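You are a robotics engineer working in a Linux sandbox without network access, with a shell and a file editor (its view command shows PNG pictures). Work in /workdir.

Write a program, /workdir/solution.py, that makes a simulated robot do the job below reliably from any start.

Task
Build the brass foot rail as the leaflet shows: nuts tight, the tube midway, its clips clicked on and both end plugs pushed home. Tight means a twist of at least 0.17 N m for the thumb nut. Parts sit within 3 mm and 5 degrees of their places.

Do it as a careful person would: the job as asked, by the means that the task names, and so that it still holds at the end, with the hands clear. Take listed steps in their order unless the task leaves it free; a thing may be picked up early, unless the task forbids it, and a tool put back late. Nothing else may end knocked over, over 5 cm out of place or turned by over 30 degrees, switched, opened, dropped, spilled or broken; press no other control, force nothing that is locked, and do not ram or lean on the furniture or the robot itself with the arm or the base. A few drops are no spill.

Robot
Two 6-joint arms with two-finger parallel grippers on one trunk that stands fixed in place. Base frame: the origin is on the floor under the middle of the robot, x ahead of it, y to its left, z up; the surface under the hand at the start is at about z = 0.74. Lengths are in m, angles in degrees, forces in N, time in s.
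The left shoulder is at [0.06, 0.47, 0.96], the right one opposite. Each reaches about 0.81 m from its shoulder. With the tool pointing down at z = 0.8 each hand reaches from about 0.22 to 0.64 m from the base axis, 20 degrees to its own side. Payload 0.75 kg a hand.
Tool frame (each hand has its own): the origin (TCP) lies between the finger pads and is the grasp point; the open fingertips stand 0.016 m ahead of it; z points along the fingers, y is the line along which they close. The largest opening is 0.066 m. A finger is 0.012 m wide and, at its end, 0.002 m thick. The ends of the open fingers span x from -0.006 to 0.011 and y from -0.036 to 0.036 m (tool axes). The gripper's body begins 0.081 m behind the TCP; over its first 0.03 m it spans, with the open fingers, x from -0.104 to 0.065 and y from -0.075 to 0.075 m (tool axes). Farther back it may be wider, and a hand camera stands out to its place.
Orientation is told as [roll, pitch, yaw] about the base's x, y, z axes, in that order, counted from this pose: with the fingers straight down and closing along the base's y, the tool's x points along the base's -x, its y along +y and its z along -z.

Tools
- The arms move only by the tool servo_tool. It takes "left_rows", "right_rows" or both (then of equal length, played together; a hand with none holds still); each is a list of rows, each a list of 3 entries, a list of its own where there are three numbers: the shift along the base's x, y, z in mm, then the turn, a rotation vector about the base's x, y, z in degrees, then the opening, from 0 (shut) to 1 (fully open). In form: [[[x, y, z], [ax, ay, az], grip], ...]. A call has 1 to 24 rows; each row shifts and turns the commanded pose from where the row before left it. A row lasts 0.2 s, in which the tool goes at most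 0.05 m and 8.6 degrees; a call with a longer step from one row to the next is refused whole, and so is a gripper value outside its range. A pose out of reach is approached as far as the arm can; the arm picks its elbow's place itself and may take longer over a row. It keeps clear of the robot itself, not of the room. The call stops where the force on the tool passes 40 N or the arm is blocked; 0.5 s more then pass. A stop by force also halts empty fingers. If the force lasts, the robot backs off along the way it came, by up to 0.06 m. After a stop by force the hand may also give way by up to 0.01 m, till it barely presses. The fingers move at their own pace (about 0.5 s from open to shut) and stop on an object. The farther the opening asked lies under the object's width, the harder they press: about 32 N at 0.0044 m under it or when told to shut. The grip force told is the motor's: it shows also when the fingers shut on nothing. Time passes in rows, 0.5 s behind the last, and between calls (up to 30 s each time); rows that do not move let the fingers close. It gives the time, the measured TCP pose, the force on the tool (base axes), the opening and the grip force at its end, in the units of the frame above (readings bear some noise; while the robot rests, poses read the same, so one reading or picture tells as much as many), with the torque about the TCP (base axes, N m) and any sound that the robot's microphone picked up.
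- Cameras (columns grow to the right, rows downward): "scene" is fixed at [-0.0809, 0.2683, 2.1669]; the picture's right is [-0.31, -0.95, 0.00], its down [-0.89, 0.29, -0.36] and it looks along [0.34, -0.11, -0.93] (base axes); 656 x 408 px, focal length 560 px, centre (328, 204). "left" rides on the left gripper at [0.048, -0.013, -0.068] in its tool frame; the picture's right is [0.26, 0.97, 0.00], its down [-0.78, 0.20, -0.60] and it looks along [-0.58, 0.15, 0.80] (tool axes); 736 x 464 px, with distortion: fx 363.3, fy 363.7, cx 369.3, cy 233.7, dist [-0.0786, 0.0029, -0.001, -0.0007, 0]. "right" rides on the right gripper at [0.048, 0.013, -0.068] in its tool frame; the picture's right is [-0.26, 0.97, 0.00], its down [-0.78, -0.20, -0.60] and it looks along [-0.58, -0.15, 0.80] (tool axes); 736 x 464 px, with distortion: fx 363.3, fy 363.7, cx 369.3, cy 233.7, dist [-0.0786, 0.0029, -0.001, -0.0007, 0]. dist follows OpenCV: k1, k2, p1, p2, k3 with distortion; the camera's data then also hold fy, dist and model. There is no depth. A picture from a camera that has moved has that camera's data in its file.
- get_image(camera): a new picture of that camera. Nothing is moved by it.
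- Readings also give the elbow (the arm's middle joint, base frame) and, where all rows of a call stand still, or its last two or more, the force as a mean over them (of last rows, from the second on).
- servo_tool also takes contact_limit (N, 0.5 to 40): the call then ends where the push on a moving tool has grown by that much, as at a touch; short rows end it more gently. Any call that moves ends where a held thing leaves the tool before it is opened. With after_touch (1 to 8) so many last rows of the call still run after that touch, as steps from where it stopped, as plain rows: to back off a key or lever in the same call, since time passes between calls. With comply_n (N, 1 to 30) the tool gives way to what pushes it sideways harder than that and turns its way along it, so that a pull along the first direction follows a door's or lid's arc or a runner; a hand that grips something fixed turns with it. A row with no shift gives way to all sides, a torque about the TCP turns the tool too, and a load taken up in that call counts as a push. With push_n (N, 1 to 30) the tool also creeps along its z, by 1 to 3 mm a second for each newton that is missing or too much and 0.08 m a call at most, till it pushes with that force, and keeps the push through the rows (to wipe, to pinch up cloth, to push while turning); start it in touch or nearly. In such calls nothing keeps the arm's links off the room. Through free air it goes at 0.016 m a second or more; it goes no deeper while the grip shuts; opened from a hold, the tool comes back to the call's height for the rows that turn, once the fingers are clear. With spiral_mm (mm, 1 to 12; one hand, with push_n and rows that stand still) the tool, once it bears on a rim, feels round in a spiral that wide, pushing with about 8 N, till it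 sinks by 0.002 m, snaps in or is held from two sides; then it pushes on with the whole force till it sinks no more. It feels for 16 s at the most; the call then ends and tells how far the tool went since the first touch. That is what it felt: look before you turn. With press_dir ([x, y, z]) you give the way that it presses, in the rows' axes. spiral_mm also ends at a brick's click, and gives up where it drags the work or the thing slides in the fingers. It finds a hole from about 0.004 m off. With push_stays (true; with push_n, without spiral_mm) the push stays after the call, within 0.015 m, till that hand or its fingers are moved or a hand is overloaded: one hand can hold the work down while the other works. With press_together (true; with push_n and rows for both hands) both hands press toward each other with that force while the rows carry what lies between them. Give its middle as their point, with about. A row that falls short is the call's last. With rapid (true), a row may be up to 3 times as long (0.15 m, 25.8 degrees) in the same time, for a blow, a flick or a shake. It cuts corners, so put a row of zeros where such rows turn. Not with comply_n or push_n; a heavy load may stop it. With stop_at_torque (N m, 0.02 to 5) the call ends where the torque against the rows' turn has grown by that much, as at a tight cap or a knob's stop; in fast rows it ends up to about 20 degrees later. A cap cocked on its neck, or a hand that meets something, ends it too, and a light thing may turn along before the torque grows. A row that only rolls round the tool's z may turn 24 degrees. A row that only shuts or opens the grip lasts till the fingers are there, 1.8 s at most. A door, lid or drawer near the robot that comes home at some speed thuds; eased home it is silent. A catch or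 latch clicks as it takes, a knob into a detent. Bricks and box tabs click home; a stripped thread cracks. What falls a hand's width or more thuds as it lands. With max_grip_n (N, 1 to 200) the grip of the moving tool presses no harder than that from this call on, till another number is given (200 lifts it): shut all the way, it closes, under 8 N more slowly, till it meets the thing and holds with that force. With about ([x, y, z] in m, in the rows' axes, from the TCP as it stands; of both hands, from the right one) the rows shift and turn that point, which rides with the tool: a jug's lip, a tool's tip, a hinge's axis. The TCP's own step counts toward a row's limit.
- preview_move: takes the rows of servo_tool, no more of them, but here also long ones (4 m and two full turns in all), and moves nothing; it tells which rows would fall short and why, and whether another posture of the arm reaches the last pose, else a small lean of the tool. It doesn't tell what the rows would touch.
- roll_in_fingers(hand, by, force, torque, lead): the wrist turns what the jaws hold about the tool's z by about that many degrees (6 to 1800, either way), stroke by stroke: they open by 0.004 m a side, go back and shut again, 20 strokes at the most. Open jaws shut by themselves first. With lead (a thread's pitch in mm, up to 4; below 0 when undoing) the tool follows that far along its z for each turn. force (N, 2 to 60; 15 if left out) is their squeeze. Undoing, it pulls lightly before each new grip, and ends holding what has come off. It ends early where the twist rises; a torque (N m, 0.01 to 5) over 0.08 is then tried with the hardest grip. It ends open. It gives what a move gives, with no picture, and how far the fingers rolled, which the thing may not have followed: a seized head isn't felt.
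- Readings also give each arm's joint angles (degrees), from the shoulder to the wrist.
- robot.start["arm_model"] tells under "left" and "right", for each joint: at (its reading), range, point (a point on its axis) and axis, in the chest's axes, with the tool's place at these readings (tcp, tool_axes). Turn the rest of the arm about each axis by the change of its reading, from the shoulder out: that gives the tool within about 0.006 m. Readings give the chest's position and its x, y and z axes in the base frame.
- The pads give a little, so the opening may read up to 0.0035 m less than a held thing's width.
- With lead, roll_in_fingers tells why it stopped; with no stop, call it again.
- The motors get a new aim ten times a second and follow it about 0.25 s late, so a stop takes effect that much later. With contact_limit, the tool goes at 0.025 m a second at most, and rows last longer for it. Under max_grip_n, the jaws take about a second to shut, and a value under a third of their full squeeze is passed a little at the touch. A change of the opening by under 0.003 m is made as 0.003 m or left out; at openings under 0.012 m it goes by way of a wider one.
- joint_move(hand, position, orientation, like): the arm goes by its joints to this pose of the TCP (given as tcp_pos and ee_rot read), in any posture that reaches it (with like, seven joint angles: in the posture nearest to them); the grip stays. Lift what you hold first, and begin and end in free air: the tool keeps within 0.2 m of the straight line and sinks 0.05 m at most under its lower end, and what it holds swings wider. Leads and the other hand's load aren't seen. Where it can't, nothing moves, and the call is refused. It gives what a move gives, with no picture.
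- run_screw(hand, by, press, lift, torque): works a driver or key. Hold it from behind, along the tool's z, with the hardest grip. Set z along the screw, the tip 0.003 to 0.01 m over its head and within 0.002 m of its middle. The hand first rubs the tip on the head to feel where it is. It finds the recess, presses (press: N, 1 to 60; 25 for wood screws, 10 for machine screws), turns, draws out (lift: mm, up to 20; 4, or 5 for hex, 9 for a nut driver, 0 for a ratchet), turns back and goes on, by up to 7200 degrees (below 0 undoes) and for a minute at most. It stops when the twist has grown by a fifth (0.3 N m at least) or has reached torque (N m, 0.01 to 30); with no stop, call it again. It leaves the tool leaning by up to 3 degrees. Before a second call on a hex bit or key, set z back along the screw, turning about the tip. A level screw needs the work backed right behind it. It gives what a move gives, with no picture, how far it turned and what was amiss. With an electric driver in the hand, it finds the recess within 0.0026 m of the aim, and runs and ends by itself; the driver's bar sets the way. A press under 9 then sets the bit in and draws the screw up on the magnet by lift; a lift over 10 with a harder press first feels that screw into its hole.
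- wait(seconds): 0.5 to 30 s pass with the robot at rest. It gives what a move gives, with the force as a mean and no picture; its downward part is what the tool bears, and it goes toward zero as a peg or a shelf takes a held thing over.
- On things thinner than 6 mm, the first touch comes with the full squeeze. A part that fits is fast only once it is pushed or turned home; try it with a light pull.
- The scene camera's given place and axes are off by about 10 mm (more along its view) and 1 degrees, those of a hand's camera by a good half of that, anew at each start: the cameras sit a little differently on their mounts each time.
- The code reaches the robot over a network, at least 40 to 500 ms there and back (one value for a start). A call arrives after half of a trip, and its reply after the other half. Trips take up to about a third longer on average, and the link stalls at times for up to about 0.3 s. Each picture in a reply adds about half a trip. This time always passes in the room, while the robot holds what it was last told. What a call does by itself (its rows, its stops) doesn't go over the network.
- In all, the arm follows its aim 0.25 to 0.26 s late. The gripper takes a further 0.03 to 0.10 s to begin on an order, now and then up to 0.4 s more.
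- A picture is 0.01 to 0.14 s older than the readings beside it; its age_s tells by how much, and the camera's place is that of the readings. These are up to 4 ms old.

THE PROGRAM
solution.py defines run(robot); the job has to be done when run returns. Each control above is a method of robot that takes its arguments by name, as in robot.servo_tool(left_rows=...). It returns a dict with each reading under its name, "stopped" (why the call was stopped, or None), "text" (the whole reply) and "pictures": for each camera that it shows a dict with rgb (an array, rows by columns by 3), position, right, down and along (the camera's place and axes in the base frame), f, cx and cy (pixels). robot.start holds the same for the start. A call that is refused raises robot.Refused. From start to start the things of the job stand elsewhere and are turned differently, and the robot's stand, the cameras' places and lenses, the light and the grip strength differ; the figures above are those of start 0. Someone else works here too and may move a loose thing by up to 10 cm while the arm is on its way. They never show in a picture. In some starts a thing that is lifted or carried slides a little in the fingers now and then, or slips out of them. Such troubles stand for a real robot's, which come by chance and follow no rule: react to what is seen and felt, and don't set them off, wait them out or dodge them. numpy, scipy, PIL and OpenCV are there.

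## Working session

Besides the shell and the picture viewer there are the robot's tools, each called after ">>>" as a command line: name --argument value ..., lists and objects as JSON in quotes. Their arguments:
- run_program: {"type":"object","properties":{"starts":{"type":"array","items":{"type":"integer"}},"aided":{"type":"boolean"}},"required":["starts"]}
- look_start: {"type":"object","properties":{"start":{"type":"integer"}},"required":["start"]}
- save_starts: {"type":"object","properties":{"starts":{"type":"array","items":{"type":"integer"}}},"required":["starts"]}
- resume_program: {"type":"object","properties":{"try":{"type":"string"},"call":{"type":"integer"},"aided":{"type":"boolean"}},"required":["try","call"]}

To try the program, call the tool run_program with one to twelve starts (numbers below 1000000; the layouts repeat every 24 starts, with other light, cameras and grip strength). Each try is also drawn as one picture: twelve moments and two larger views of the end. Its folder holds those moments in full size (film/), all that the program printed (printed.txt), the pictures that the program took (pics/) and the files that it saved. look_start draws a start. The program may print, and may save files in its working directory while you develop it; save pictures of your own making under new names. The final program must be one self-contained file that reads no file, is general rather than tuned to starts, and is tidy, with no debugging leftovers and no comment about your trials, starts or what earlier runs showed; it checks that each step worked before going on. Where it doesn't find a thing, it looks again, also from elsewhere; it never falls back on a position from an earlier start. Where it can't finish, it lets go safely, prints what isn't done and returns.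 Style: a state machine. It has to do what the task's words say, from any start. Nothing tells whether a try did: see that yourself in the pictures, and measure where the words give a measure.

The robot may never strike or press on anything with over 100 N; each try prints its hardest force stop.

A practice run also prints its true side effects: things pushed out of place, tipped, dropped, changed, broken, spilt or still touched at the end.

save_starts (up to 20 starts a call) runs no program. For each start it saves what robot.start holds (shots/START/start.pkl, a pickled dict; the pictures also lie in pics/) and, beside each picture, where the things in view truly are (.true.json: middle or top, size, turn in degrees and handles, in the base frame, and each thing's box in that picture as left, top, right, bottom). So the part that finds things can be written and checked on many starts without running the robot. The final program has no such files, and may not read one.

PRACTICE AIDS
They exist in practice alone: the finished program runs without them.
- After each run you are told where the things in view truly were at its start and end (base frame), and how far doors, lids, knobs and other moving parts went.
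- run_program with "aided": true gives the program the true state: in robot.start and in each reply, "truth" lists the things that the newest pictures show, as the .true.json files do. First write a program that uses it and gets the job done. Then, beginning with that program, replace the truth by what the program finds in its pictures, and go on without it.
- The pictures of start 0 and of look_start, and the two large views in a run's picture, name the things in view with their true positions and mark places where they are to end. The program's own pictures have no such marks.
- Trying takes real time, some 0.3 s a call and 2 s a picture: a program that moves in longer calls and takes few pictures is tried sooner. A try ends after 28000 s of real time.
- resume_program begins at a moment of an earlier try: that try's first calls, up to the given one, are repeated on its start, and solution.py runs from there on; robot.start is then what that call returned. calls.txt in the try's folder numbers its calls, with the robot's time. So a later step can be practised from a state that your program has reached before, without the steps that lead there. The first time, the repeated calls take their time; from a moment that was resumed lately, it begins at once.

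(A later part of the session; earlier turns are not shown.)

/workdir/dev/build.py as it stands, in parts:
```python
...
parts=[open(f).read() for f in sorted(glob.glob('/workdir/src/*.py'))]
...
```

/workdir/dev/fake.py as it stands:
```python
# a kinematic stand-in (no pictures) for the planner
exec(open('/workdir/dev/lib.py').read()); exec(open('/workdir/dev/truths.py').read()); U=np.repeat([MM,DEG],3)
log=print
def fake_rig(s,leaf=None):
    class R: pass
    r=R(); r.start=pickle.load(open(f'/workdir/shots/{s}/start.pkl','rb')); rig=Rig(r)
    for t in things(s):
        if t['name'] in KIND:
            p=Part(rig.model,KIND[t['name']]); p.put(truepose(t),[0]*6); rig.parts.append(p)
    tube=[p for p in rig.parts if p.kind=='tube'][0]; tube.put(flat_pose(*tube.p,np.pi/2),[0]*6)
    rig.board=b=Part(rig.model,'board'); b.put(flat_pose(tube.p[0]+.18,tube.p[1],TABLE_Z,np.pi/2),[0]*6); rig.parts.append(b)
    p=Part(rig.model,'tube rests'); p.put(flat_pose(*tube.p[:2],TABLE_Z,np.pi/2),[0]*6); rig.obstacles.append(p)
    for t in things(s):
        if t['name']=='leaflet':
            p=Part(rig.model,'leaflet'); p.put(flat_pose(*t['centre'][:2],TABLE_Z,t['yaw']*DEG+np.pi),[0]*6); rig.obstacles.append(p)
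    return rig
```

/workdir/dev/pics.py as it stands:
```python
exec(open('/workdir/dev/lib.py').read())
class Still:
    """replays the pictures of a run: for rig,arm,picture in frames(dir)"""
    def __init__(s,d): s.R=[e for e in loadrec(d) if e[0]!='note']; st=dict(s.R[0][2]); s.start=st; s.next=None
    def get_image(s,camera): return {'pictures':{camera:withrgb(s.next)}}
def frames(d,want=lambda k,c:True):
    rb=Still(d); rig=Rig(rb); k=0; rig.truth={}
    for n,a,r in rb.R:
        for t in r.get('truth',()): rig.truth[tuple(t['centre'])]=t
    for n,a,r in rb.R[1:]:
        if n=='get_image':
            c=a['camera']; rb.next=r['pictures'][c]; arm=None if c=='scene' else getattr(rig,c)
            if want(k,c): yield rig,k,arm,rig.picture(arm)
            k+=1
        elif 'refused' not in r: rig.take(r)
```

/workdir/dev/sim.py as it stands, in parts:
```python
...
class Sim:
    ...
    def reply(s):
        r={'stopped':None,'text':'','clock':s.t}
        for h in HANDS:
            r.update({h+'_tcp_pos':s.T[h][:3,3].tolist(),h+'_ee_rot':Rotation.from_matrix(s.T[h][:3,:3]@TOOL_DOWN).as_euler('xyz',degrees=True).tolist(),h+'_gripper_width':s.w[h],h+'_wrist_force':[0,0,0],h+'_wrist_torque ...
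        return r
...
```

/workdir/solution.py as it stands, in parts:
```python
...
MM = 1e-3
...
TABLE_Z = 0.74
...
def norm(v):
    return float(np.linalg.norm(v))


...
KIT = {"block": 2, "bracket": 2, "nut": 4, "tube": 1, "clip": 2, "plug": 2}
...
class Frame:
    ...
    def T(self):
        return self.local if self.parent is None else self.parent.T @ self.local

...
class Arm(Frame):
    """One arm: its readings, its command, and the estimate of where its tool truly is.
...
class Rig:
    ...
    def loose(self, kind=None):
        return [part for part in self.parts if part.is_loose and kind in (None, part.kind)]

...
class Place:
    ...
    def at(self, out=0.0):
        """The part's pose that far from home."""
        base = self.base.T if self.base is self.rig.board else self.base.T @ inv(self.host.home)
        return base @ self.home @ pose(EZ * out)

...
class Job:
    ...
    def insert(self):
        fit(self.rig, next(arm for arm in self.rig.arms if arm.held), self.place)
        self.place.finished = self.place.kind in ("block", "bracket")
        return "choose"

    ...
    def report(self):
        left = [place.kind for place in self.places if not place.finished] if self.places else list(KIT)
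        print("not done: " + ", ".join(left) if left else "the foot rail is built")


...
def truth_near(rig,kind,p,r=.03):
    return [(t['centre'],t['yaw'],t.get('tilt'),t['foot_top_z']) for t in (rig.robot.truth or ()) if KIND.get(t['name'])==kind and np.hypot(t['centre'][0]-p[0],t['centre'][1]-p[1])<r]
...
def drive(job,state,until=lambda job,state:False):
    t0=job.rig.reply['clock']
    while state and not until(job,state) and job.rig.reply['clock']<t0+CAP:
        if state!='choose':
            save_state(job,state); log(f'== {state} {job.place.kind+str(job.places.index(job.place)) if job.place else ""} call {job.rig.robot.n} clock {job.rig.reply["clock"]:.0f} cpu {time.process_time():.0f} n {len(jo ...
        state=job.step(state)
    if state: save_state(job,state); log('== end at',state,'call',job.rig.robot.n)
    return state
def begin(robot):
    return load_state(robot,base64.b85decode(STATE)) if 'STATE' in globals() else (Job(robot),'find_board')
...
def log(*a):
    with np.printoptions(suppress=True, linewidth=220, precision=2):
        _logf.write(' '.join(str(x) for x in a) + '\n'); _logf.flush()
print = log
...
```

```bash
cd /workdir && head -c 1500 dev/t30.py; echo ----; head -c 900 dev/t32.py; echo ----; head -c 1500 dev/t28.py; echo ---; cat dev/e16.py; echo ---; cat dev/aided.py; echo; cat dev/build.py; cat dev/ev.sh
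```

```text
exec(open('/workdir/dev/fake.py').read())
for s in map(int,sys.argv[1:]):
    rig=fake_rig(s); out=f'{s:2d} ({rig.board.p[0]:.2f},{rig.board.p[1]:+.2f})'; t0=time.time(); places=lay_out(rig)
    for i in range(8):
        m=plan_clearing(rig,places)
        if m is None: break
        if isinstance(m,Drag): out+=f' [DRAG {m.part.kind} {((m.end[:2,3]-m.part.p[:2])*1e3).round()} {m.cost:.1f}]'; m.part.put(m.end,[0]*6)
        else: out+=f' [MOVE {m.part.kind} {m.hold.lean}/{m.cost-3:.1f}]'; m.part.put(m.rest,[0]*6)
    for place in places:
        if place.kind=='tube': part=rig.loose('tube')[0]
        else:
            out+=' '+place.kind[:2]+':'
            for i in range(4):
                leg=plan_leg(rig,place)
                if leg is None: out+='NONE'; part=(rig.loose(place.kind)+[None])[0]; break
                out+=f'{leg.arm.name[0]}{leg.hold.lean}/{leg.cost:.0f}'; part=leg.part
                if leg.rest is None: break
                out+='>'; part.put(leg.rest,[0]*6)
        if part: part.put(place.home,[0]*6,rig.board); place.part=part
    print(out,f't{time.time()-t0:.0f}',flush=True)
----
exec(open('/workdir/dev/fake.py').read())
for s in map(int,sys.argv[1:]):
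    rig=fake_rig(s); out=f'{s:2d} ({rig.board.p[0]:.2f},{rig.board.p[1]:+.2f})'; places=lay_out(rig)
    for place in places[:8]:
        part=rig.loose(place.kind)[0]; part.put(place.home,[0]*6,rig.board); place.part=part
        if place.kind=='nut':
            st=plan_stroke(rig,part,place.at()); out+=f'  {st.arm.name[0]} lean {st.hold.lean} span {(st.last-st.first)/DEG:.0f} c{st.cost:.1f}'
    print(out,flush=True)
----
exec(open('/workdir/dev/pics.py').read())
U=np.repeat([MM,DEG],3); V='-v' in sys.argv
def log(*a):
    if V: print(*a)
def report(rig):
    T=[t for t in rig.truth.values() if t['name'] in KIND]; tb=[t for t in T if t['name']=='brass tube'][0]
    out=f'board {(rig.board.p[:2]-np.array(tb["centre"][:2])-[.18,0])*1e3} {yaw_of(rig.board.T)/DEG:.1f} |'; used=set(); E=[]
    for t in T:
        P=[p for p in rig.parts if p.kind==KIND[t['name']] and norm(p.p[:2]-t['centre'][:2])<.03]
        if not P: out+=f' MISSING {t["name"]} {t["centre"]}'; continue
        p=min(P,key=lambda p:norm(p.p[:2]-t['centre'][:2])); used.add(p); dy=(yaw_of(p.T)-yaw_of(truepose(t))+np.pi/2)%np.pi-np.pi/2
        E.append(np.r_[(p.p[:2]-t['centre'][:2])*1e3,0 if p.kind in ROUND else dy/DEG])
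    E=np.array(E); out+=f' mean {E.mean(0)} max {np.abs(E-E.mean(0)).max(0)}'
    for p in rig.loose():
        if p not in used: out+=f' EXTRA {p.kind} {p.p} {p.merit:.2f}'
    for p in rig.obstacles[1:]:
        t=[t for t in rig.truth.values() if t['name']=='leaflet']
        if t: out+=f' leaflet {(p.p[:2]-t[0]["centre"][:2])*1e3}'
    return out
for s in [a for a in sys.argv[1:] if a[0]!='-']:
    t0=time.time(); rb=Still(f'runs/028_start{s}'); rig=Rig(rb); rig.truth={}; P=[]
    for n,a,r in rb.R:
        for t in r.get('truth',()): rig.truth[tuple(t['centre'])]=t
        if n=='get_image': P.append((last,a['camera'],r['pictures'][a['camera']]))
        elif 'refused' not in r: last=r
    rests=[(k,lying(k,ri---
CAP=720
def run(robot):
    job,state=begin(robot)
    state=drive(job,state,lambda j,s:s=='find_parts')
    x,y=job.rig.board.p[:2]
    if not (abs(x-.51)<.025 and abs(y-.07)<.025):
        for p in job.places_of('nut'): job.places.remove(p)
    drive(job,state); job.report()
---


import time, pickle, zlib, base64, io
U = np.repeat([MM, DEG], 3)
KIND={'oak block':'block','rail bracket':'bracket','brass tube':'tube','end plug':'plug','thumb nut':'nut','saddle clip':'clip'}
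def truth_near(rig,kind,p,r=.03):
    return [(t['centre'],t['yaw'],t.get('tilt'),t['foot_top_z']) for t in (rig.robot.truth or ()) if KIND.get(t['name'])==kind and np.hypot(t['centre'][0]-p[0],t['centre'][1]-p[1])<r]
class _P(pickle.Pickler):
    def persistent_id(s,o):
        if isinstance(o,type) and o.__name__ in ('Job','Rig','Arm','Frame','Part','Model','Place','Hold','Linkage','Lag','Leg'): return ('C',o.__name__)
        if isinstance(o,Shape): return ('S',[k for k,v in SHAPES.items() if v is o][0])
        if isinstance(o,Rec): return ('R',0)
def save_state(job,state):
    rig=job.rig; rig.reply={k:v for k,v in rig.reply.items() if k not in ('pictures','truth')}
    b=io.BytesIO(); _P(b).dump((job,state,rig.robot.n)); open(f'state_{rig.robot.n}.pkl','wb').write(zlib.compress(b.getvalue()))
def load_state(robot,blob):
    class L(pickle.Unpickler):
        def persistent_load(s,i): return {'C':globals(),'S':SHAPES,'R':[robot]}[i[0]][i[1]]
    job,state,robot.n=L(io.BytesIO(zlib.decompress(blob))).load(); return job,state
CAP=2900
def drive(job,state,until=lambda job,state:False):
    t0=job.rig.reply['clock']
    while state and not until(job,state) and job.rig.reply['clock']<t0+CAP:
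        if state!='choose':
            save_state(job,state); log(f'== {state} {job.place.kind+str(job.places.index(job.place)) if job.place else ""} call {job.rig.robot.n} clock {job.rig.reply["clock"]:.0f} cpu {time.process_time():.0f} n {len(job.rig.model.x)}')
        state=job.step(state)
    if state: save_state(job,state); log('== end at',state,'call',job.rig.robot.n)
    return state
def begin(robot):
    return load_state(robot,base64.b85decode(STATE)) if 'STATE' in globals() else (Job(robot),'find_board')
def run(robot):
    job,state=begin(robot); drive(job,state); job.report()

# build.py final | build.py [state=runs/.../state_x.pkl] [exp.py ...]
import sys,glob,base64
parts=[open(f).read() for f in sorted(glob.glob('/workdir/src/*.py'))]
if sys.argv[1:]!=['final']:
    parts.append(open('/workdir/dev/aided.py').read())
    for a in sys.argv[1:]:
        if a.startswith('state='): parts.append('STATE=%r\n'%base64.b85encode(open(a[6:],'rb').read()))
        else: parts.append(open(a).read())
    parts.append(open('/workdir/dev/rec.py').read())
open('/workdir/solution.py','w').write(''.join(parts))
#!/bin/bash
# ev.sh RUN: troubles, stops, sounds per start
for d in runs/$1_start*; do echo "--- $d $(grep '^==' $d/log.txt | tail -1 | cut -c1-60)"; awk '/^==/{st=$2" "$3" c"$5" t"$7} /^[a-z_]+: |Traceback|Error|^not done|^the foot|REFUSED/{print "  ["st"] "$0} /STOP/&&!/torque grew/{print "  ["st"] "substr($0,1,110)} /HEARD/&&!/snap/{print "  ["st"] "$0}' $d/log.txt | cut -c1-170 | head -${2:-12}; done
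```

```bash
cd /workdir && export OMP_NUM_THREADS=1; (timeout 560 sh -c 'python3 dev/t30.py 0 1 2 3 4 5 6 7 8 9 10 11; python3 dev/t32.py 4 6 7 10 13 11' > /tmp/a.txt 2>&1 &  timeout 560 sh -c 'python3 dev/t30.py 12 13 14 15 16 17 18 19 20 21 22 23; python3 dev/t28.py 46 47 36 34' > /tmp/b.txt 2>&1; wait); cat /tmp/a.txt /tmp/b.txt; cat dev/rec.py
```

```text
 0 (0.51,+0.07) bl:l33/6 bl:l0/3 br:r12/1 br:r24/4>l0/0 nu:r-12/0 nu:l33/2 nu:l0/0 nu:r33/4>l0/0 cl:l0/4>r24/1 cl:l0/1 pl:r-12/1 pl:r0/3>l0/0 t12
 1 (0.51,-0.13) [DRAG block [-27.   5.] 1.1] bl:l0/5>r24/2 bl:l33/2 br:r0/0 br:r0/5>l33/1 nu:r0/0 nu:r0/0 nu:r-12/1 nu:l24/1 cl:l0/4>r0/1 cl:l33/2 pl:r0/0 pl:r-24/4>l0/0 t34
 2 (0.51,+0.07) [MOVE plug 33/1.1] [DRAG nut [16. 58.] 1.9] [MOVE nut -12/0.1] bl:l40/5 bl:l0/1 br:r-12/1 br:r0/3>l0/0 nu:r-12/0 nu:l-24/1 nu:l0/0 nu:l0/0 cl:l-12/4>r24/1 cl:l-12/3 pl:r0/1 pl:r0/3>l0/0 t29
 3 (0.51,+0.07) bl:l40/5 bl:l24/2 br:r-12/1 br:r0/3>l0/0 nu:r-12/0 nu:l0/4>l-24/1 nu:l0/0 nu:l12/3 cl:l0/4>r24/1 cl:l0/2 pl:r24/1 pl:r0/3>l0/0 t25
 4 (0.56,+0.02) [MOVE nut -33/3.7] [DRAG nut [ 26. -97.] 4.1] [MOVE nut -33/1.3] bl:l0/5>r-24/2 bl:l12/1 br:r12/1 br:r0/3>l-12/0 nu:r-12/0 nu:r33/2 nu:l-24/1 nu:l0/0 cl:r-24/3 cl:l12/1 pl:r-12/1 pl:r-12/4>l-12/1 t35
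 5 (0.51,+0.07) bl:l40/5 bl:l0/0 br:r12/1 br:r0/3>l0/0 nu:r-12/0 nu:l-24/1 nu:l0/0 nu:l-24/3 cl:l-12/4>r24/1 cl:l0/3 pl:r0/0 pl:r12/5>l0/0 t11
 6 (0.56,+0.02) [DRAG nut [ 40. -69.] 4.5] [MOVE nut -33/1.6] bl:l0/4>r-24/2 bl:l12/1 br:r12/1 br:r0/3>l-12/0 nu:r-12/0 nu:r33/2 nu:l-24/1 nu:l-33/2 cl:l0/4>r-24/1 cl:l-12/3 pl:r-12/1 pl:r-24/4>l-12/1 t23
 7 (0.56,-0.08) bl:l0/4>r0/1 bl:l33/3 br:r0/0 br:r0/4>l33/1 nu:r0/0 nu:r-12/0 nu:r-33/2 nu:r0/3>l-12/1 cl:l40/5>r-12/1 cl:l33/6>l33/2 pl:r12/1 pl:r-12/4>l-12/1 t16
 8 (0.51,+0.07) [MOVE plug -24/0.4] [DRAG block [-16.  -0.] 0.6] bl:l40/5 bl:l0/1 br:r-12/1 br:r0/3>l0/0 nu:r-12/0 nu:l-24/1 nu:l0/0 nu:r0/3>l0/0 cl:l0/4>r24/1 cl:l-12/1 pl:r12/1 pl:r0/3>l0/0 t31
 9 (0.46,+0.02) bl:l40/5 bl:l0/1 br:r0/0 br:r-24/3>l0/0 nu:r0/0 nu:r-12/0 nu:l-12/0 nu:r0/3>l0/0 cl:l0/4>r0/1 cl:l-12/3 pl:r-12/1 pl:r0/3>l0/0 t23
10 (0.61,-0.03) [MOVE plug 33/1.1] bl:l0/6>r-33/4 bl:l40/5 br:r-24/1 br:r0/4>l-33/1 nu:r-12/0 nu:r33/2 nu:l40/4 nu:l-24/1 cl:l-33/5>r33/2 cl:l46/4 pl:r-12/1 pl:r0/4>l-12/1 t17
11 (0.51,+0.12) bl:l33/3 bl:l-12/1 br:r24/1 br:r0/3>l0/0 nu:l0/3>r-12/0 nu:l-12/1 nu:l0/0 nu:l-24/2 cl:l33/3 cl:l-24/3 pl:r-12/1 pl:r46/5>l0/0 t15
 4 (0.56,+0.02)  r lean -12 span 123 c1.5  l lean -48 span 36 c6.3  l lean 30 span 39 c5.4  l lean -12 span 138 c1.3
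 6 (0.56,+0.02)  r lean -12 span 123 c1.5  l lean -48 span 36 c6.3  l lean 30 span 39 c5.4  l lean -12 span 138 c1.3
 7 (0.56,-0.08)  r lean -12 span 162 c1.1  r lean 0 span 78 c2.3  r lean -42 span 75 c3.4  l lean -18 span 93 c2.0
10 (0.61,-0.03)  r lean -18 span 93 c2.0  r lean 42 span 24 c7.8  l lean -54 span 21 c14.1  l lean -24 span 84 c2.4
13 (0.56,+0.07)  r lean -18 span 99 c1.9  l lean -42 span 69 c3.7  l lean 0 span 147 c3.0  l lean -12 span 162 c1.1
11 (0.51,+0.12)  r lean -18 span 111 c1.7  l lean -24 span 96 c2.0  l lean 6 span 165 c1.1  l lean -12 span 162 c1.1
12 (0.51,-0.13) bl:r24/6 bl:l24/3 br:r0/0 br:r33/2 nu:r0/0 nu:r0/0 nu:r-12/1 nu:l-12/1 cl:l0/4>r0/1 cl:l-40/3 pl:r0/0 pl:r0/4>l0/0 t11
13 (0.56,+0.07) [MOVE nut 24/3.1] bl:l0/6>r-33/3 bl:l0/1 br:r24/1 br:r0/3>l-12/0 nu:r-12/0 nu:l-40/3 nu:l-12/0 nu:r0/3>l0/0 cl:l0/4>r33/2 cl:l12/1 pl:r12/1 pl:r-24/4>l-12/0 t25
14 (0.51,+0.07) bl:l40/5 bl:l0/2 br:r-12/1 br:r0/3>l0/0 nu:r-12/0 nu:l-24/1 nu:l-12/0 nu:l12/2 cl:l-12/4>r24/1 cl:l-24/1 pl:r-12/1 pl:r-12/3>l0/0 t11
15 (0.56,+0.07) bl:l0/6>r-33/3 bl:l0/1 br:r24/1 br:r0/3>l-12/0 nu:r-12/0 nu:l-33/2 nu:l-12/0 nu:l-12/0 cl:l0/4>r33/2 cl:l-12/1 pl:r24/1 pl:r-12/4>l-12/0 t12
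16 (0.51,+0.07) bl:l33/6 bl:l0/1 br:r-12/1 br:r0/3>l0/0 nu:r-12/0 nu:l33/2 nu:l0/0 nu:l0/1 cl:l0/4>r24/1 cl:l0/3 pl:r-12/1 pl:r0/3>l0/0 t12
17 (0.51,+0.07) [MOVE nut -12/0.2] bl:l40/5 bl:l0/1 br:r-12/1 br:r0/3>l0/0 nu:r-12/0 nu:l-24/1 nu:l0/0 nu:l0/0 cl:l0/4>r24/1 cl:l0/2 pl:r12/1 pl:r-46/6>l0/0 t15
18 (0.51,-0.13) [DRAG block [-54.  39.] 1.1] [DRAG bracket [-33.   6.] 0.6] bl:l0/5>r24/2 bl:l-33/2 br:r0/0 br:r33/2 nu:r0/0 nu:r-12/1 nu:r-12/1 nu:r24/8>l-12/0 cl:l0/4>r0/1 cl:l-33/2 pl:r-12/0 pl:r0/3>l0/0 t39
19 (0.61,-0.03) [MOVE plug 51/3.6] bl:l0/6>r24/4 bl:l0/8>l40/5 br:r-24/1 br:r0/4>l-33/1 nu:r-33/3 nu:r-40/4 nu:l40/5 nu:l24/1 cl:l0/5>r33/2 cl:l24/4 pl:r12/1 pl:r0/4>l-12/1 t19
20 (0.51,+0.07) [MOVE plug -33/1.0] bl:l40/5 bl:l0/1 br:r12/1 br:r0/3>l0/0 nu:r-12/0 nu:l-24/1 nu:l0/0 nu:r33/4>l0/0 cl:l0/4>r24/1 cl:l-12/1 pl:r12/1 pl:r0/3>l0/0 t16
21 (0.51,+0.07) [MOVE plug 40/1.1] bl:l40/5 bl:l0/1 br:r12/1 br:r0/3>l0/0 nu:r-12/0 nu:l-24/1 nu:l0/0 nu:l-40/4 cl:l0/4>r24/1 cl:l-12/1 pl:r0/0 pl:r-12/3>l0/0 t17
22 (0.51,+0.07) [MOVE plug 40/1.1] bl:l33/6 bl:l0/1 br:r-12/1 br:r12/4>l0/0 nu:r-12/0 nu:l-24/1 nu:l0/0 nu:l0/0 cl:l0/4>r24/1 cl:l12/1 pl:r12/1 pl:r0/3>l0/0 t17
23 (0.51,+0.07) [DRAG nut [ 30. -52.] 2.8] [MOVE nut -33/1.5] bl:l40/5 bl:l-24/2 br:r-12/1 br:r-12/3>l-12/0 nu:r-12/0 nu:l24/2 nu:l0/0 nu:l0/0 cl:l0/4>r24/1 cl:l12/1 pl:r12/1 pl:r-12/3>l0/0 t29
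Traceback (most recent call last):
  File "/workdir/dev/t28.py", line 33, in <module>
    p=pic(k); log(k,p.camera.parent.name); observe(rig,p)
                                           ~~~~~~~^^^^^^^
  File "/workdir/src/52_survey.py", line 93, in observe
    adopt(rig, picture, kind, [T] + (propped(picture, props, SHAPES[kind], T) if kind in fallen(rig) else []))
    ~~~~~^^^^^^^^^^^^^^^^^^^^^^^^^^^^^^^^^^^^^^^^^^^^^^^^^^^^^^^^^^^^^^^^^^^^^^^^^^^^^^^^^^^^^^^^^^^^^^^^^^^^^
  File "/workdir/src/52_survey.py", line 113, in adopt
    else: log('  new', kind, round(share, 2), part.p * 1e3, part.T[2, :3], truth_near(rig, kind, part.p, .06))
                                                                           ^^^^^^^^^^
NameError: name 'truth_near' is not defined


# ---- dev recorder
import pickle as _pk, time as _time, traceback as _tb
_logf = open('log.txt', 'w')
def log(*a):
    with np.printoptions(suppress=True, linewidth=220, precision=2):
        _logf.write(' '.join(str(x) for x in a) + '\n'); _logf.flush()
print = log
class Rec:
    def __init__(s, robot):
        s._r = robot; s.start = robot.start; s.Refused = robot.Refused; s._f = open('rec.pkl', 'wb'); s.n = 0; s.truth = None
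        s._put('start', {}, robot.start)
    def _put(s, n, a, r):
        r = dict(r); s.truth = r.get('truth', s.truth)
        if 'pictures' in r: r['pictures'] = {c: {k: v for k, v in p.items() if k != 'rgb'} for c, p in r['pictures'].items()}
        _pk.dump((n, a, r), s._f); s._f.flush()
    def __getattr__(s, n):
        def f(**a):
            s.n += 1
            try: r = getattr(s._r, n)(**a)
            except s.Refused as e:
                log('REFUSED', n, e); s._put(n, a, {'refused': str(e)}); raise
            s._put(n, a, r)
            if r.get('clock', 0) > s.start['clock'] + CAP + 300: raise SystemError('cap')
            return r
        return f
    def note(s, **a): _pk.dump(('note', a, {}), s._f)
_run = run
def run(robot):
    try: _run(Rec(robot))
    except Exception:
        log(_tb.format_exc()); raise
```

```bash
cd /workdir && export OMP_NUM_THREADS=1; sed -i '2a truth_near=lambda *a:""' dev/t28.py; (timeout 560 python3 dev/t28.py 46 47 36 34 28 37 > /tmp/a.txt 2>&1 &  timeout 560 python3 dev/t28.py 31 42 24 35 25 43 > /tmp/b.txt 2>&1; wait); cat /tmp/a.txt /tmp/b.txt | cut -c1-260
```

```text
46 board [-1.65  2.32] 90.0 | mean [-1.67  2.89 -0.  ] max [0.72 1.39 0.46] leaflet [-2.26  2.06] 7
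47 board [ 1.42 -2.22] 89.7 | mean [ 1.5  -1.47 -0.15] max [1.96 1.62 0.48] leaflet [ 1.74 -3.25] 7
36 board [3.93 2.91] 90.4 | mean [3.68 2.5  0.22] max [2.69 2.54 0.72] leaflet [3.33 4.3 ] 7
34 board [9.5 5.6] 89.9 | mean [ 9.31  5.96 -0.15] max [1.58 1.45 0.73] leaflet [7.34 5.53] 8
28 board [-4.83  2.03] 90.4 | mean [-4.8   1.68  0.29] max [4.21 1.64 0.7 ] leaflet [-7.33  3.73] 6
37 board [ 6.77 -5.3 ] 89.4 | mean [ 6.59 -3.57 -0.39] max [6.18 3.22 0.92] leaflet [ 6.3  -7.44] 5
31 board [16.44  6.47] 90.6 | mean [16.86  5.9   0.34] max [5.43 3.56 0.67] leaflet [15.89  9.87] 7
42 board [7.68 0.53] 89.9 | mean [7.39 0.9  0.06] max [1.46 1.98 0.32] leaflet [6.74 0.23] 8
24 board [ 4.49 -2.52] 89.6 | mean [ 4.59 -2.21 -0.19] max [3.62 1.94 0.62] leaflet [ 4.21 -3.05] 7
35 board [-0.14  7.23] 90.3 | mean [-0.29  6.94  0.13] max [2.61 2.42 0.62] leaflet [-0.24  8.52] 7
25 board [5.99 1.48] 90.4 | mean [5.6  1.59 0.16] max [3.09 1.9  0.37] leaflet [5.61 3.23] 6
43 board [6.98 0.86] 89.8 | mean [ 6.43  1.45 -0.07] max [2.2  1.72 0.68] leaflet [5.61 0.24] 5
```

```bash
cd /workdir && cat src/45_arm.py; sed -n 1,60p src/30_model.py
```

```text
class Lag:
    """Learns how far each soft joint stays off its command: a drifting offset, the weight's sag, and friction."""

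    USUAL = np.array([[0, 1.0, 0.62, 0, 0, 0], [0, 4.0, 0, 7, 7, 0], [0.25, 0.8, 0.48, 0.12, 0.1, 0.35]]).T * DEG
    SPREAD = np.array([[0.03, 0.2, 0.2, 0.1, 0.1, 0.1], [0, 0.7, 0, 2, 2, 0], [0.07, 0.2, 0.12, 0.05, 0.05, 0.1]]).T * DEG
    NOISE = np.array([0.09, 0.11, 0.15, 0.2, 0.2, 0.25]) * DEG
    DRIFT = np.array([0.03, 0.15, 0.15, 0.1, 0.12, 0.05]) * DEG

    def __init__(self):
        self.x, self.P = self.USUAL.copy(), np.array([np.diag(spread ** 2) for spread in self.SPREAD])

    @staticmethod
    def features(moments, way):
        return np.c_[np.ones(6), moments - [0, 0.47, 0.28, 0, 0, 0], -way * np.ones(6)]

    def expected(self, moments, way):
        return (self.features(moments, way) * self.x).sum(1)

    def drift(self, share):
        self.P[:, 0, 0] = np.minimum(self.P[:, 0, 0] + share * self.DRIFT ** 2, (2 * self.DRIFT) ** 2)

    def reset_offsets(self):
        self.x[:, 0], self.P[:, 0], self.P[:, :, 0] = self.USUAL[:, 0], 0, 0
        self.drift(4)

    def learn(self, moments, went, lag):
        """Takes in the lag after a move by which the joints went so far; tells whether it is a likely one."""
        beyond = lag - self.expected(moments, 0)
        way = np.where(np.abs(went) > 0.12 * DEG, np.sign(went), -np.sign(beyond) * (np.abs(beyond) > self.x[:, 2]))
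        noise = self.NOISE * (1 + min(norm(went) / 0.3, 1.5))
        misses = lag - self.expected(moments, way)
        for j, (f, miss) in enumerate(zip(self.features(moments, way), misses)):
            total = f @ self.P[j] @ f + noise[j] ** 2
            if way[j] and miss ** 2 < 25 * total:
                gain = self.P[j] @ f / total
                self.x[j] += gain * miss
                self.P[j] -= np.outer(gain, gain) * total
        return np.abs(misses * way).max() < 2.5 * DEG and np.abs(self.x - self.USUAL)[:, 0].max() < 1.4 * DEG


class Arm(Frame):
    """One arm: its readings, its command, and the estimate of where its tool truly is.

    The state holds a small free error of the tool's pose, the six joints' zero errors,
    the shift and lean of the arm's foot, and the flex of shoulder and elbow.
    """

    FREE = np.repeat([0.4 * MM, 0.08 * DEG], 3)
    SPREAD = np.r_[FREE, np.array([1.2, 0.7, 0.7, 3, 3, 4]) * DEG, np.array([7, 5, 3]) * MM, np.full(4, 0.45 * DEG)]
    STIFFNESS = np.array([80.0, 265, 227, 10.4, 37, 10.4])
    MOUNT_SPREAD = (3.5, 3.5, 3.5, 0.4, 0.4, 0.4)
    OPENING = 0.066

    def __init__(self, model, name, start):
        super().__init__(model, len(self.SPREAD))
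        model.P[self.index, self.index] = self.SPREAD ** 2
        self.name, self.side = name, 1 if name == "left" else -1
        self.linkage = Linkage(start["arm_model"][name], np.array([0, 0, start["chest position"][2]]))
        read = self.pose_in(start)
        self.q = self.command = self.linkage.inverse(read)
        self.lag, self.grip, self.adrift = Lag(), self.OPENING, True
        self.held, self.hold, self.weight = None, None, 0.0
        self.mount = inv(read) @ camera_pose(start["pictures"][name])
        self.camera = Frame(model)
        self.camera.put(self.mount, self.MOUNT_SPREAD, self)
        self.fingers = [Frame(model, 0, SHAPES[kind]) for kind in ("finger+", "finger-")]
        self.take(start)

    def pose_in(self, reply):
        R = Rotation.from_euler("xyz", reply[self.name + "_ee_rot"], degrees=True).as_matrix()
        return pose(reply[self.name + "_tcp_pos"], R @ TOOL_DOWN)

    def take(self, reply):
        self.width = reply[self.name + "_gripper_width"]
        self.force = np.array(reply[self.name + "_wrist_force"])
        self.torque = np.array(reply[self.name + "_wrist_torque"])
        for finger, side in zip(self.fingers, (1, -1)):
            finger.parent, finger.base = self, pose(EY * side * self.width / 2)
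        self.stands_at(self.pose_in(reply))

    def stands_at(self, read):
        """Takes a new reading; the farther the arm went, the less its free error is known."""
        q = self.linkage.inverse(read)
        keep = 0.9 * np.exp(-norm((q - self.q) * [1, 1, 1, 1, 1, 0.4]) / 0.5)
        model, i = self.model, self.index[:6]
        model.x[i] *= keep
        model.P[i] *= keep
        model.P[:, i] *= keep
        model.P[i, i] += (1 - keep ** 2) * self.FREE ** 2
        self.lag.drift(min(norm(q - self.q) / 0.4, 1))
        self.q, self.known = q, (None, None)
        J = self.linkage.jacobian(q + model.x[self.index[6:12]])
        lean = [np.r_[np.cross(e, read[:3, 3] - self.linkage.shoulder), e] for e in (EX, EY)]
        self.basis = np.c_[np.eye(6), J, np.eye(6, 3), np.transpose(lean), J[:, 1:3] * self.flex(q)]

    def flex(self, q):
        return (self.linkage.weight_moments(q)[1:3] - [0.47, 0.28]) / 0.4

    def true_at(self, q):
        x = self.model.x[self.index]
        T = self.linkage.forward(q + x[6:12] + np.r_[0, self.flex(q) * x[17:], 0, 0, 0])
        foot = pose(self.linkage.shoulder + x[12:15], turn(np.r_[x[15:17], 0])) @ pose(-self.linkage.shoulder)
        return moved(foot @ T, x[:6])

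    @property
    def local(self):
        state = self.model.x[self.index].tobytes()
        if state != self.known[0]:
            self.known = state, self.true_at(self.q)
        return self.known[1]

    def joints_for(self, T):
        """The joint readings at which the tool truly has pose T."""
        x = self.model.x[self.index]
        foot = pose(self.linkage.shoulder + x[12:15], turn(np.r_[x[15:17], 0])) @ pose(-self.linkage.shoulder)
        q = self.linkage.inverse(inv(foot) @ moved(T, -x[:6]))
        return q - x[6:12] - np.r_[0, self.flex(q) * x[17:], 0, 0, 0]

    def give(self, q, push=None):
        """How far the joints give under the load in the hand and a push."""
        force = EZ * self.weight + (0 if push is None else push)
        return self.linkage.jacobian(q)[:3].T @ force / self.STIFFNESS

    def command_for(self, q, way=0, push=None):
        """The command that brings the soft joints to q, arriving the given way, and pushes with a force."""
        return q - self.lag.expected(self.linkage.weight_moments(q), way) + self.give(q, push)

    def way_to(self, q, since=None):
        return np.clip((q - (self.q if since is None else since)) / (0.08 * DEG), -1, 1)

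    def learn(self, since):
        if not self.lag.learn(self.linkage.weight_moments(self.q), self.q - since, self.q - self.command + self.give(self.q)):
            log('  ADRIFT', self.name, (self.lag.x - self.lag.USUAL)[:, 0] / DEG)
            self.adrift = True


def camera_pose(data):
    return pose(data["position"], Rotation.from_matrix(np.c_[data["right"], data["down"], data["along"]]).as_matrix())


def between(A, B, share):
    return moved(A, gap(A, B) * share)


# ---------------------------------------------------------------- the estimate of where everything is

class Frame:
    """A pose, relative to its parent, whose error is a part of the model's state."""

    is_loose = False

    def __init__(self, model, size=6, shape=None):
        self.model, self.shape = model, shape
        self.index = model.grow(size)
        self.basis = np.eye(6, size)
        self.parent, self.base = None, np.eye(4)

    def put(self, base, spread, parent=None):
        """Starts the estimate anew; spread is in mm and degrees, in the parent's axes."""
        self.base, self.parent = base, parent
        self.model.x[self.index] = 0
        self.model.P[self.index] = 0
        self.model.P[:, self.index] = 0
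        self.loosen(spread)

    def loosen(self, spread):
        i = self.index[:6]
        self.model.P[i, i] += (np.asarray(spread, float) * np.repeat([MM, DEG], 3)) ** 2

    def loosen_along(self, shift):
        self.model.P[np.ix_(self.index[:3], self.index[:3])] += np.outer(shift, shift) * MM ** 2

    @property
    def local(self):
        return moved(self.base, self.basis @ self.model.x[self.index])

    @property
    def T(self):
        return self.local if self.parent is None else self.parent.T @ self.local

    @property
    def p(self):
        return self.T[:3, 3]

    def slopes(self, points, directions):
        """How far points riding on this frame go along the directions, per unit of state."""
        J = np.zeros((len(points), len(self.model.x)))
        frame = self
        while frame is not None:
            R = np.eye(3) if frame.parent is None else frame.parent.T[:3, :3]
            J[:, frame.index] += np.c_[directions @ R, np.cross(points - frame.p, directions) @ R] @ frame.basis
            frame = frame.parent
        return J


class Outline:
    """The edge points of one body that a picture should show."""

    def __init__(self, picture, body, others, spacing):
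        shape, T = body.shape, body.T
        self.picture, self.body = picture, body
        to_camera = inv(picture.camera.T) @ T
        eye = inv(to_camera)[:3, 3]
```

```bash
cd /workdir && cat > dev/e21.py <<'E'
CAP=3000
def run(robot):
    job,state=begin(robot); rig=job.rig
    rng=np.random.default_rng(int(abs(robot.start['right_tcp_pos'][0]+robot.start['left_tcp_pos'][1])*1e5))
    call=robot.servo_tool; S={'done':set(),'gone':0,'at':None,'part':None,'state':None}
    def servo(**a):
        key=job.places.index(job.place) if job.place in job.places else None
        holders=[arm for arm in rig.arms if arm.held is not None and arm.name+'_rows' in a]
        if not holders: S['at']=None
        if holders and key is not None and key not in S['done'] and S['state'] in ('fetch','insert','lay'):
            if S['at'] is None:
                S['at']=rng.uniform(.02,.045) if rng.random()<.35 else rng.uniform(.05,.25); S['gone']=0; S['who']=rng.integers(2)
                if holders[0].held.kind=='tube' and rng.random()<.5: S['done'].add(key); return call(**a)
            arm=holders[S['who']%len(holders)]; name=arm.name+'_rows'
            for k,row in enumerate(a[name]):
                S['gone']+=norm(row[0])*MM
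                if S['gone']>S['at'] and k<20:
                    S['done'].add(key); wide=min((arm.hold.width+.009)/Arm.OPENING,1); b=dict(a)
                    for n in a:
                        if n.endswith('_rows'):
                            g=a[n][k][2]; still=lambda g:[[0,0,0],[0,0,0],g]
                            b[n]=a[n][:k+1]+[still(wide if n==name else g)]*2+[still(g)]*2
                    r=dict(call(**b)); r['stopped']='the held thing left the tool'
                    log('DROP',arm.held.kind,'after',round(S['gone'],3),'at',np.array(r[arm.name+'_tcp_pos'])-rig.board.p,r.get('heard'))
                    return r
        return call(**a)
    robot.servo_tool=servo
    def until(job,state):
        S['state']=state
        p=job.place
        if state=='tighten':
            t=truth_near(rig,'nut',p.at()[:3,3],.01); log('placed nut',t)
            if not (t and (t[0][2] or 0)>90 and not S.get('flipped')): p.finished=True; return True
            S['flipped']=1; log('FLIPPED NUT')
        if job.setbacks>=6 and state=='find_parts' and p in job.places and p.part is None and p.kind in ('nut','clip'):
            log('SKIP',p.kind,truth_near(rig,p.kind,rig.board.p,2)); job.places.remove(p); job.setbacks=0
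            KIT[p.kind]-=1
            for q in rig.loose(p.kind):
                if q.T[2,2]<.99 or q.p[2]>TABLE_Z+.005: rig.parts.remove(q); rig.obstacles.append(q)
            return True
        return False
    while state and rig.reply['clock']<CAP:
        state=drive(job,state,until)
        if state=='tighten': state='choose'
    job.report()
E
python3 - <<'E'
import pickle,sys
sys.path.insert(0,'dev')
f=open('runs/034_start17/rec.pkl','rb'); R=[]
while True:
    try: R.append(pickle.load(f))
    except EOFError: break
for n,a,r in R[::-1]:
    t=[t for t in r.get('truth',()) if t['name']=='thumb nut']
    if len(t)>1: print(t); break
E
grep -n "def adopt" -A18 src/52_survey.py | head -5; python3 dev/build.py dev/e21.py; python3 -c "import ast;ast.parse(open('solution.py').read())"
```

```text
[{'name': 'thumb nut', 'centre': [0.51, -0.015, 0.792], 'size': [0.022, 0.021, 0.012], 'yaw': -141.0, 'tilt': 0, 'foot_top_z': [0.786, 0.798]}, {'name': 'thumb nut', 'centre': [0.51, 0.155, 0.792], 'size': [0.022, 0.021, 0.012], 'yaw': -137.0, 'tilt': 0, 'foot_top_z': [0.786, 0.798]}, {'name': 'thumb nut', 'centre': [0.551, 0.332, 0.75], 'size': [0.022, 0.021, 0.012], 'yaw': 2.0, 'tilt': 90, 'foot_top_z': [0.736, 0.765]}, {'name': 'thumb nut', 'centre': [0.51, -0.115, 0.792], 'size': [0.022, 0.021, 0.012], 'yaw': 111.0, 'tilt': 0, 'foot_top_z': [0.786, 0.798]}]
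97:def adopt(rig, picture, kind, poses):
98-    """Adds a new part at that of some poses which is free and which the picture's edges bear out best, if any."""
99-    model, room, shape = rig.model, Room(rig.parts), SHAPES[kind]
100-    core = np.concatenate([np.linspace(middle - half / 2, middle + half / 2, 5) for middle, half, _ in shape.solids])
101-    part = Part(model, kind)
```

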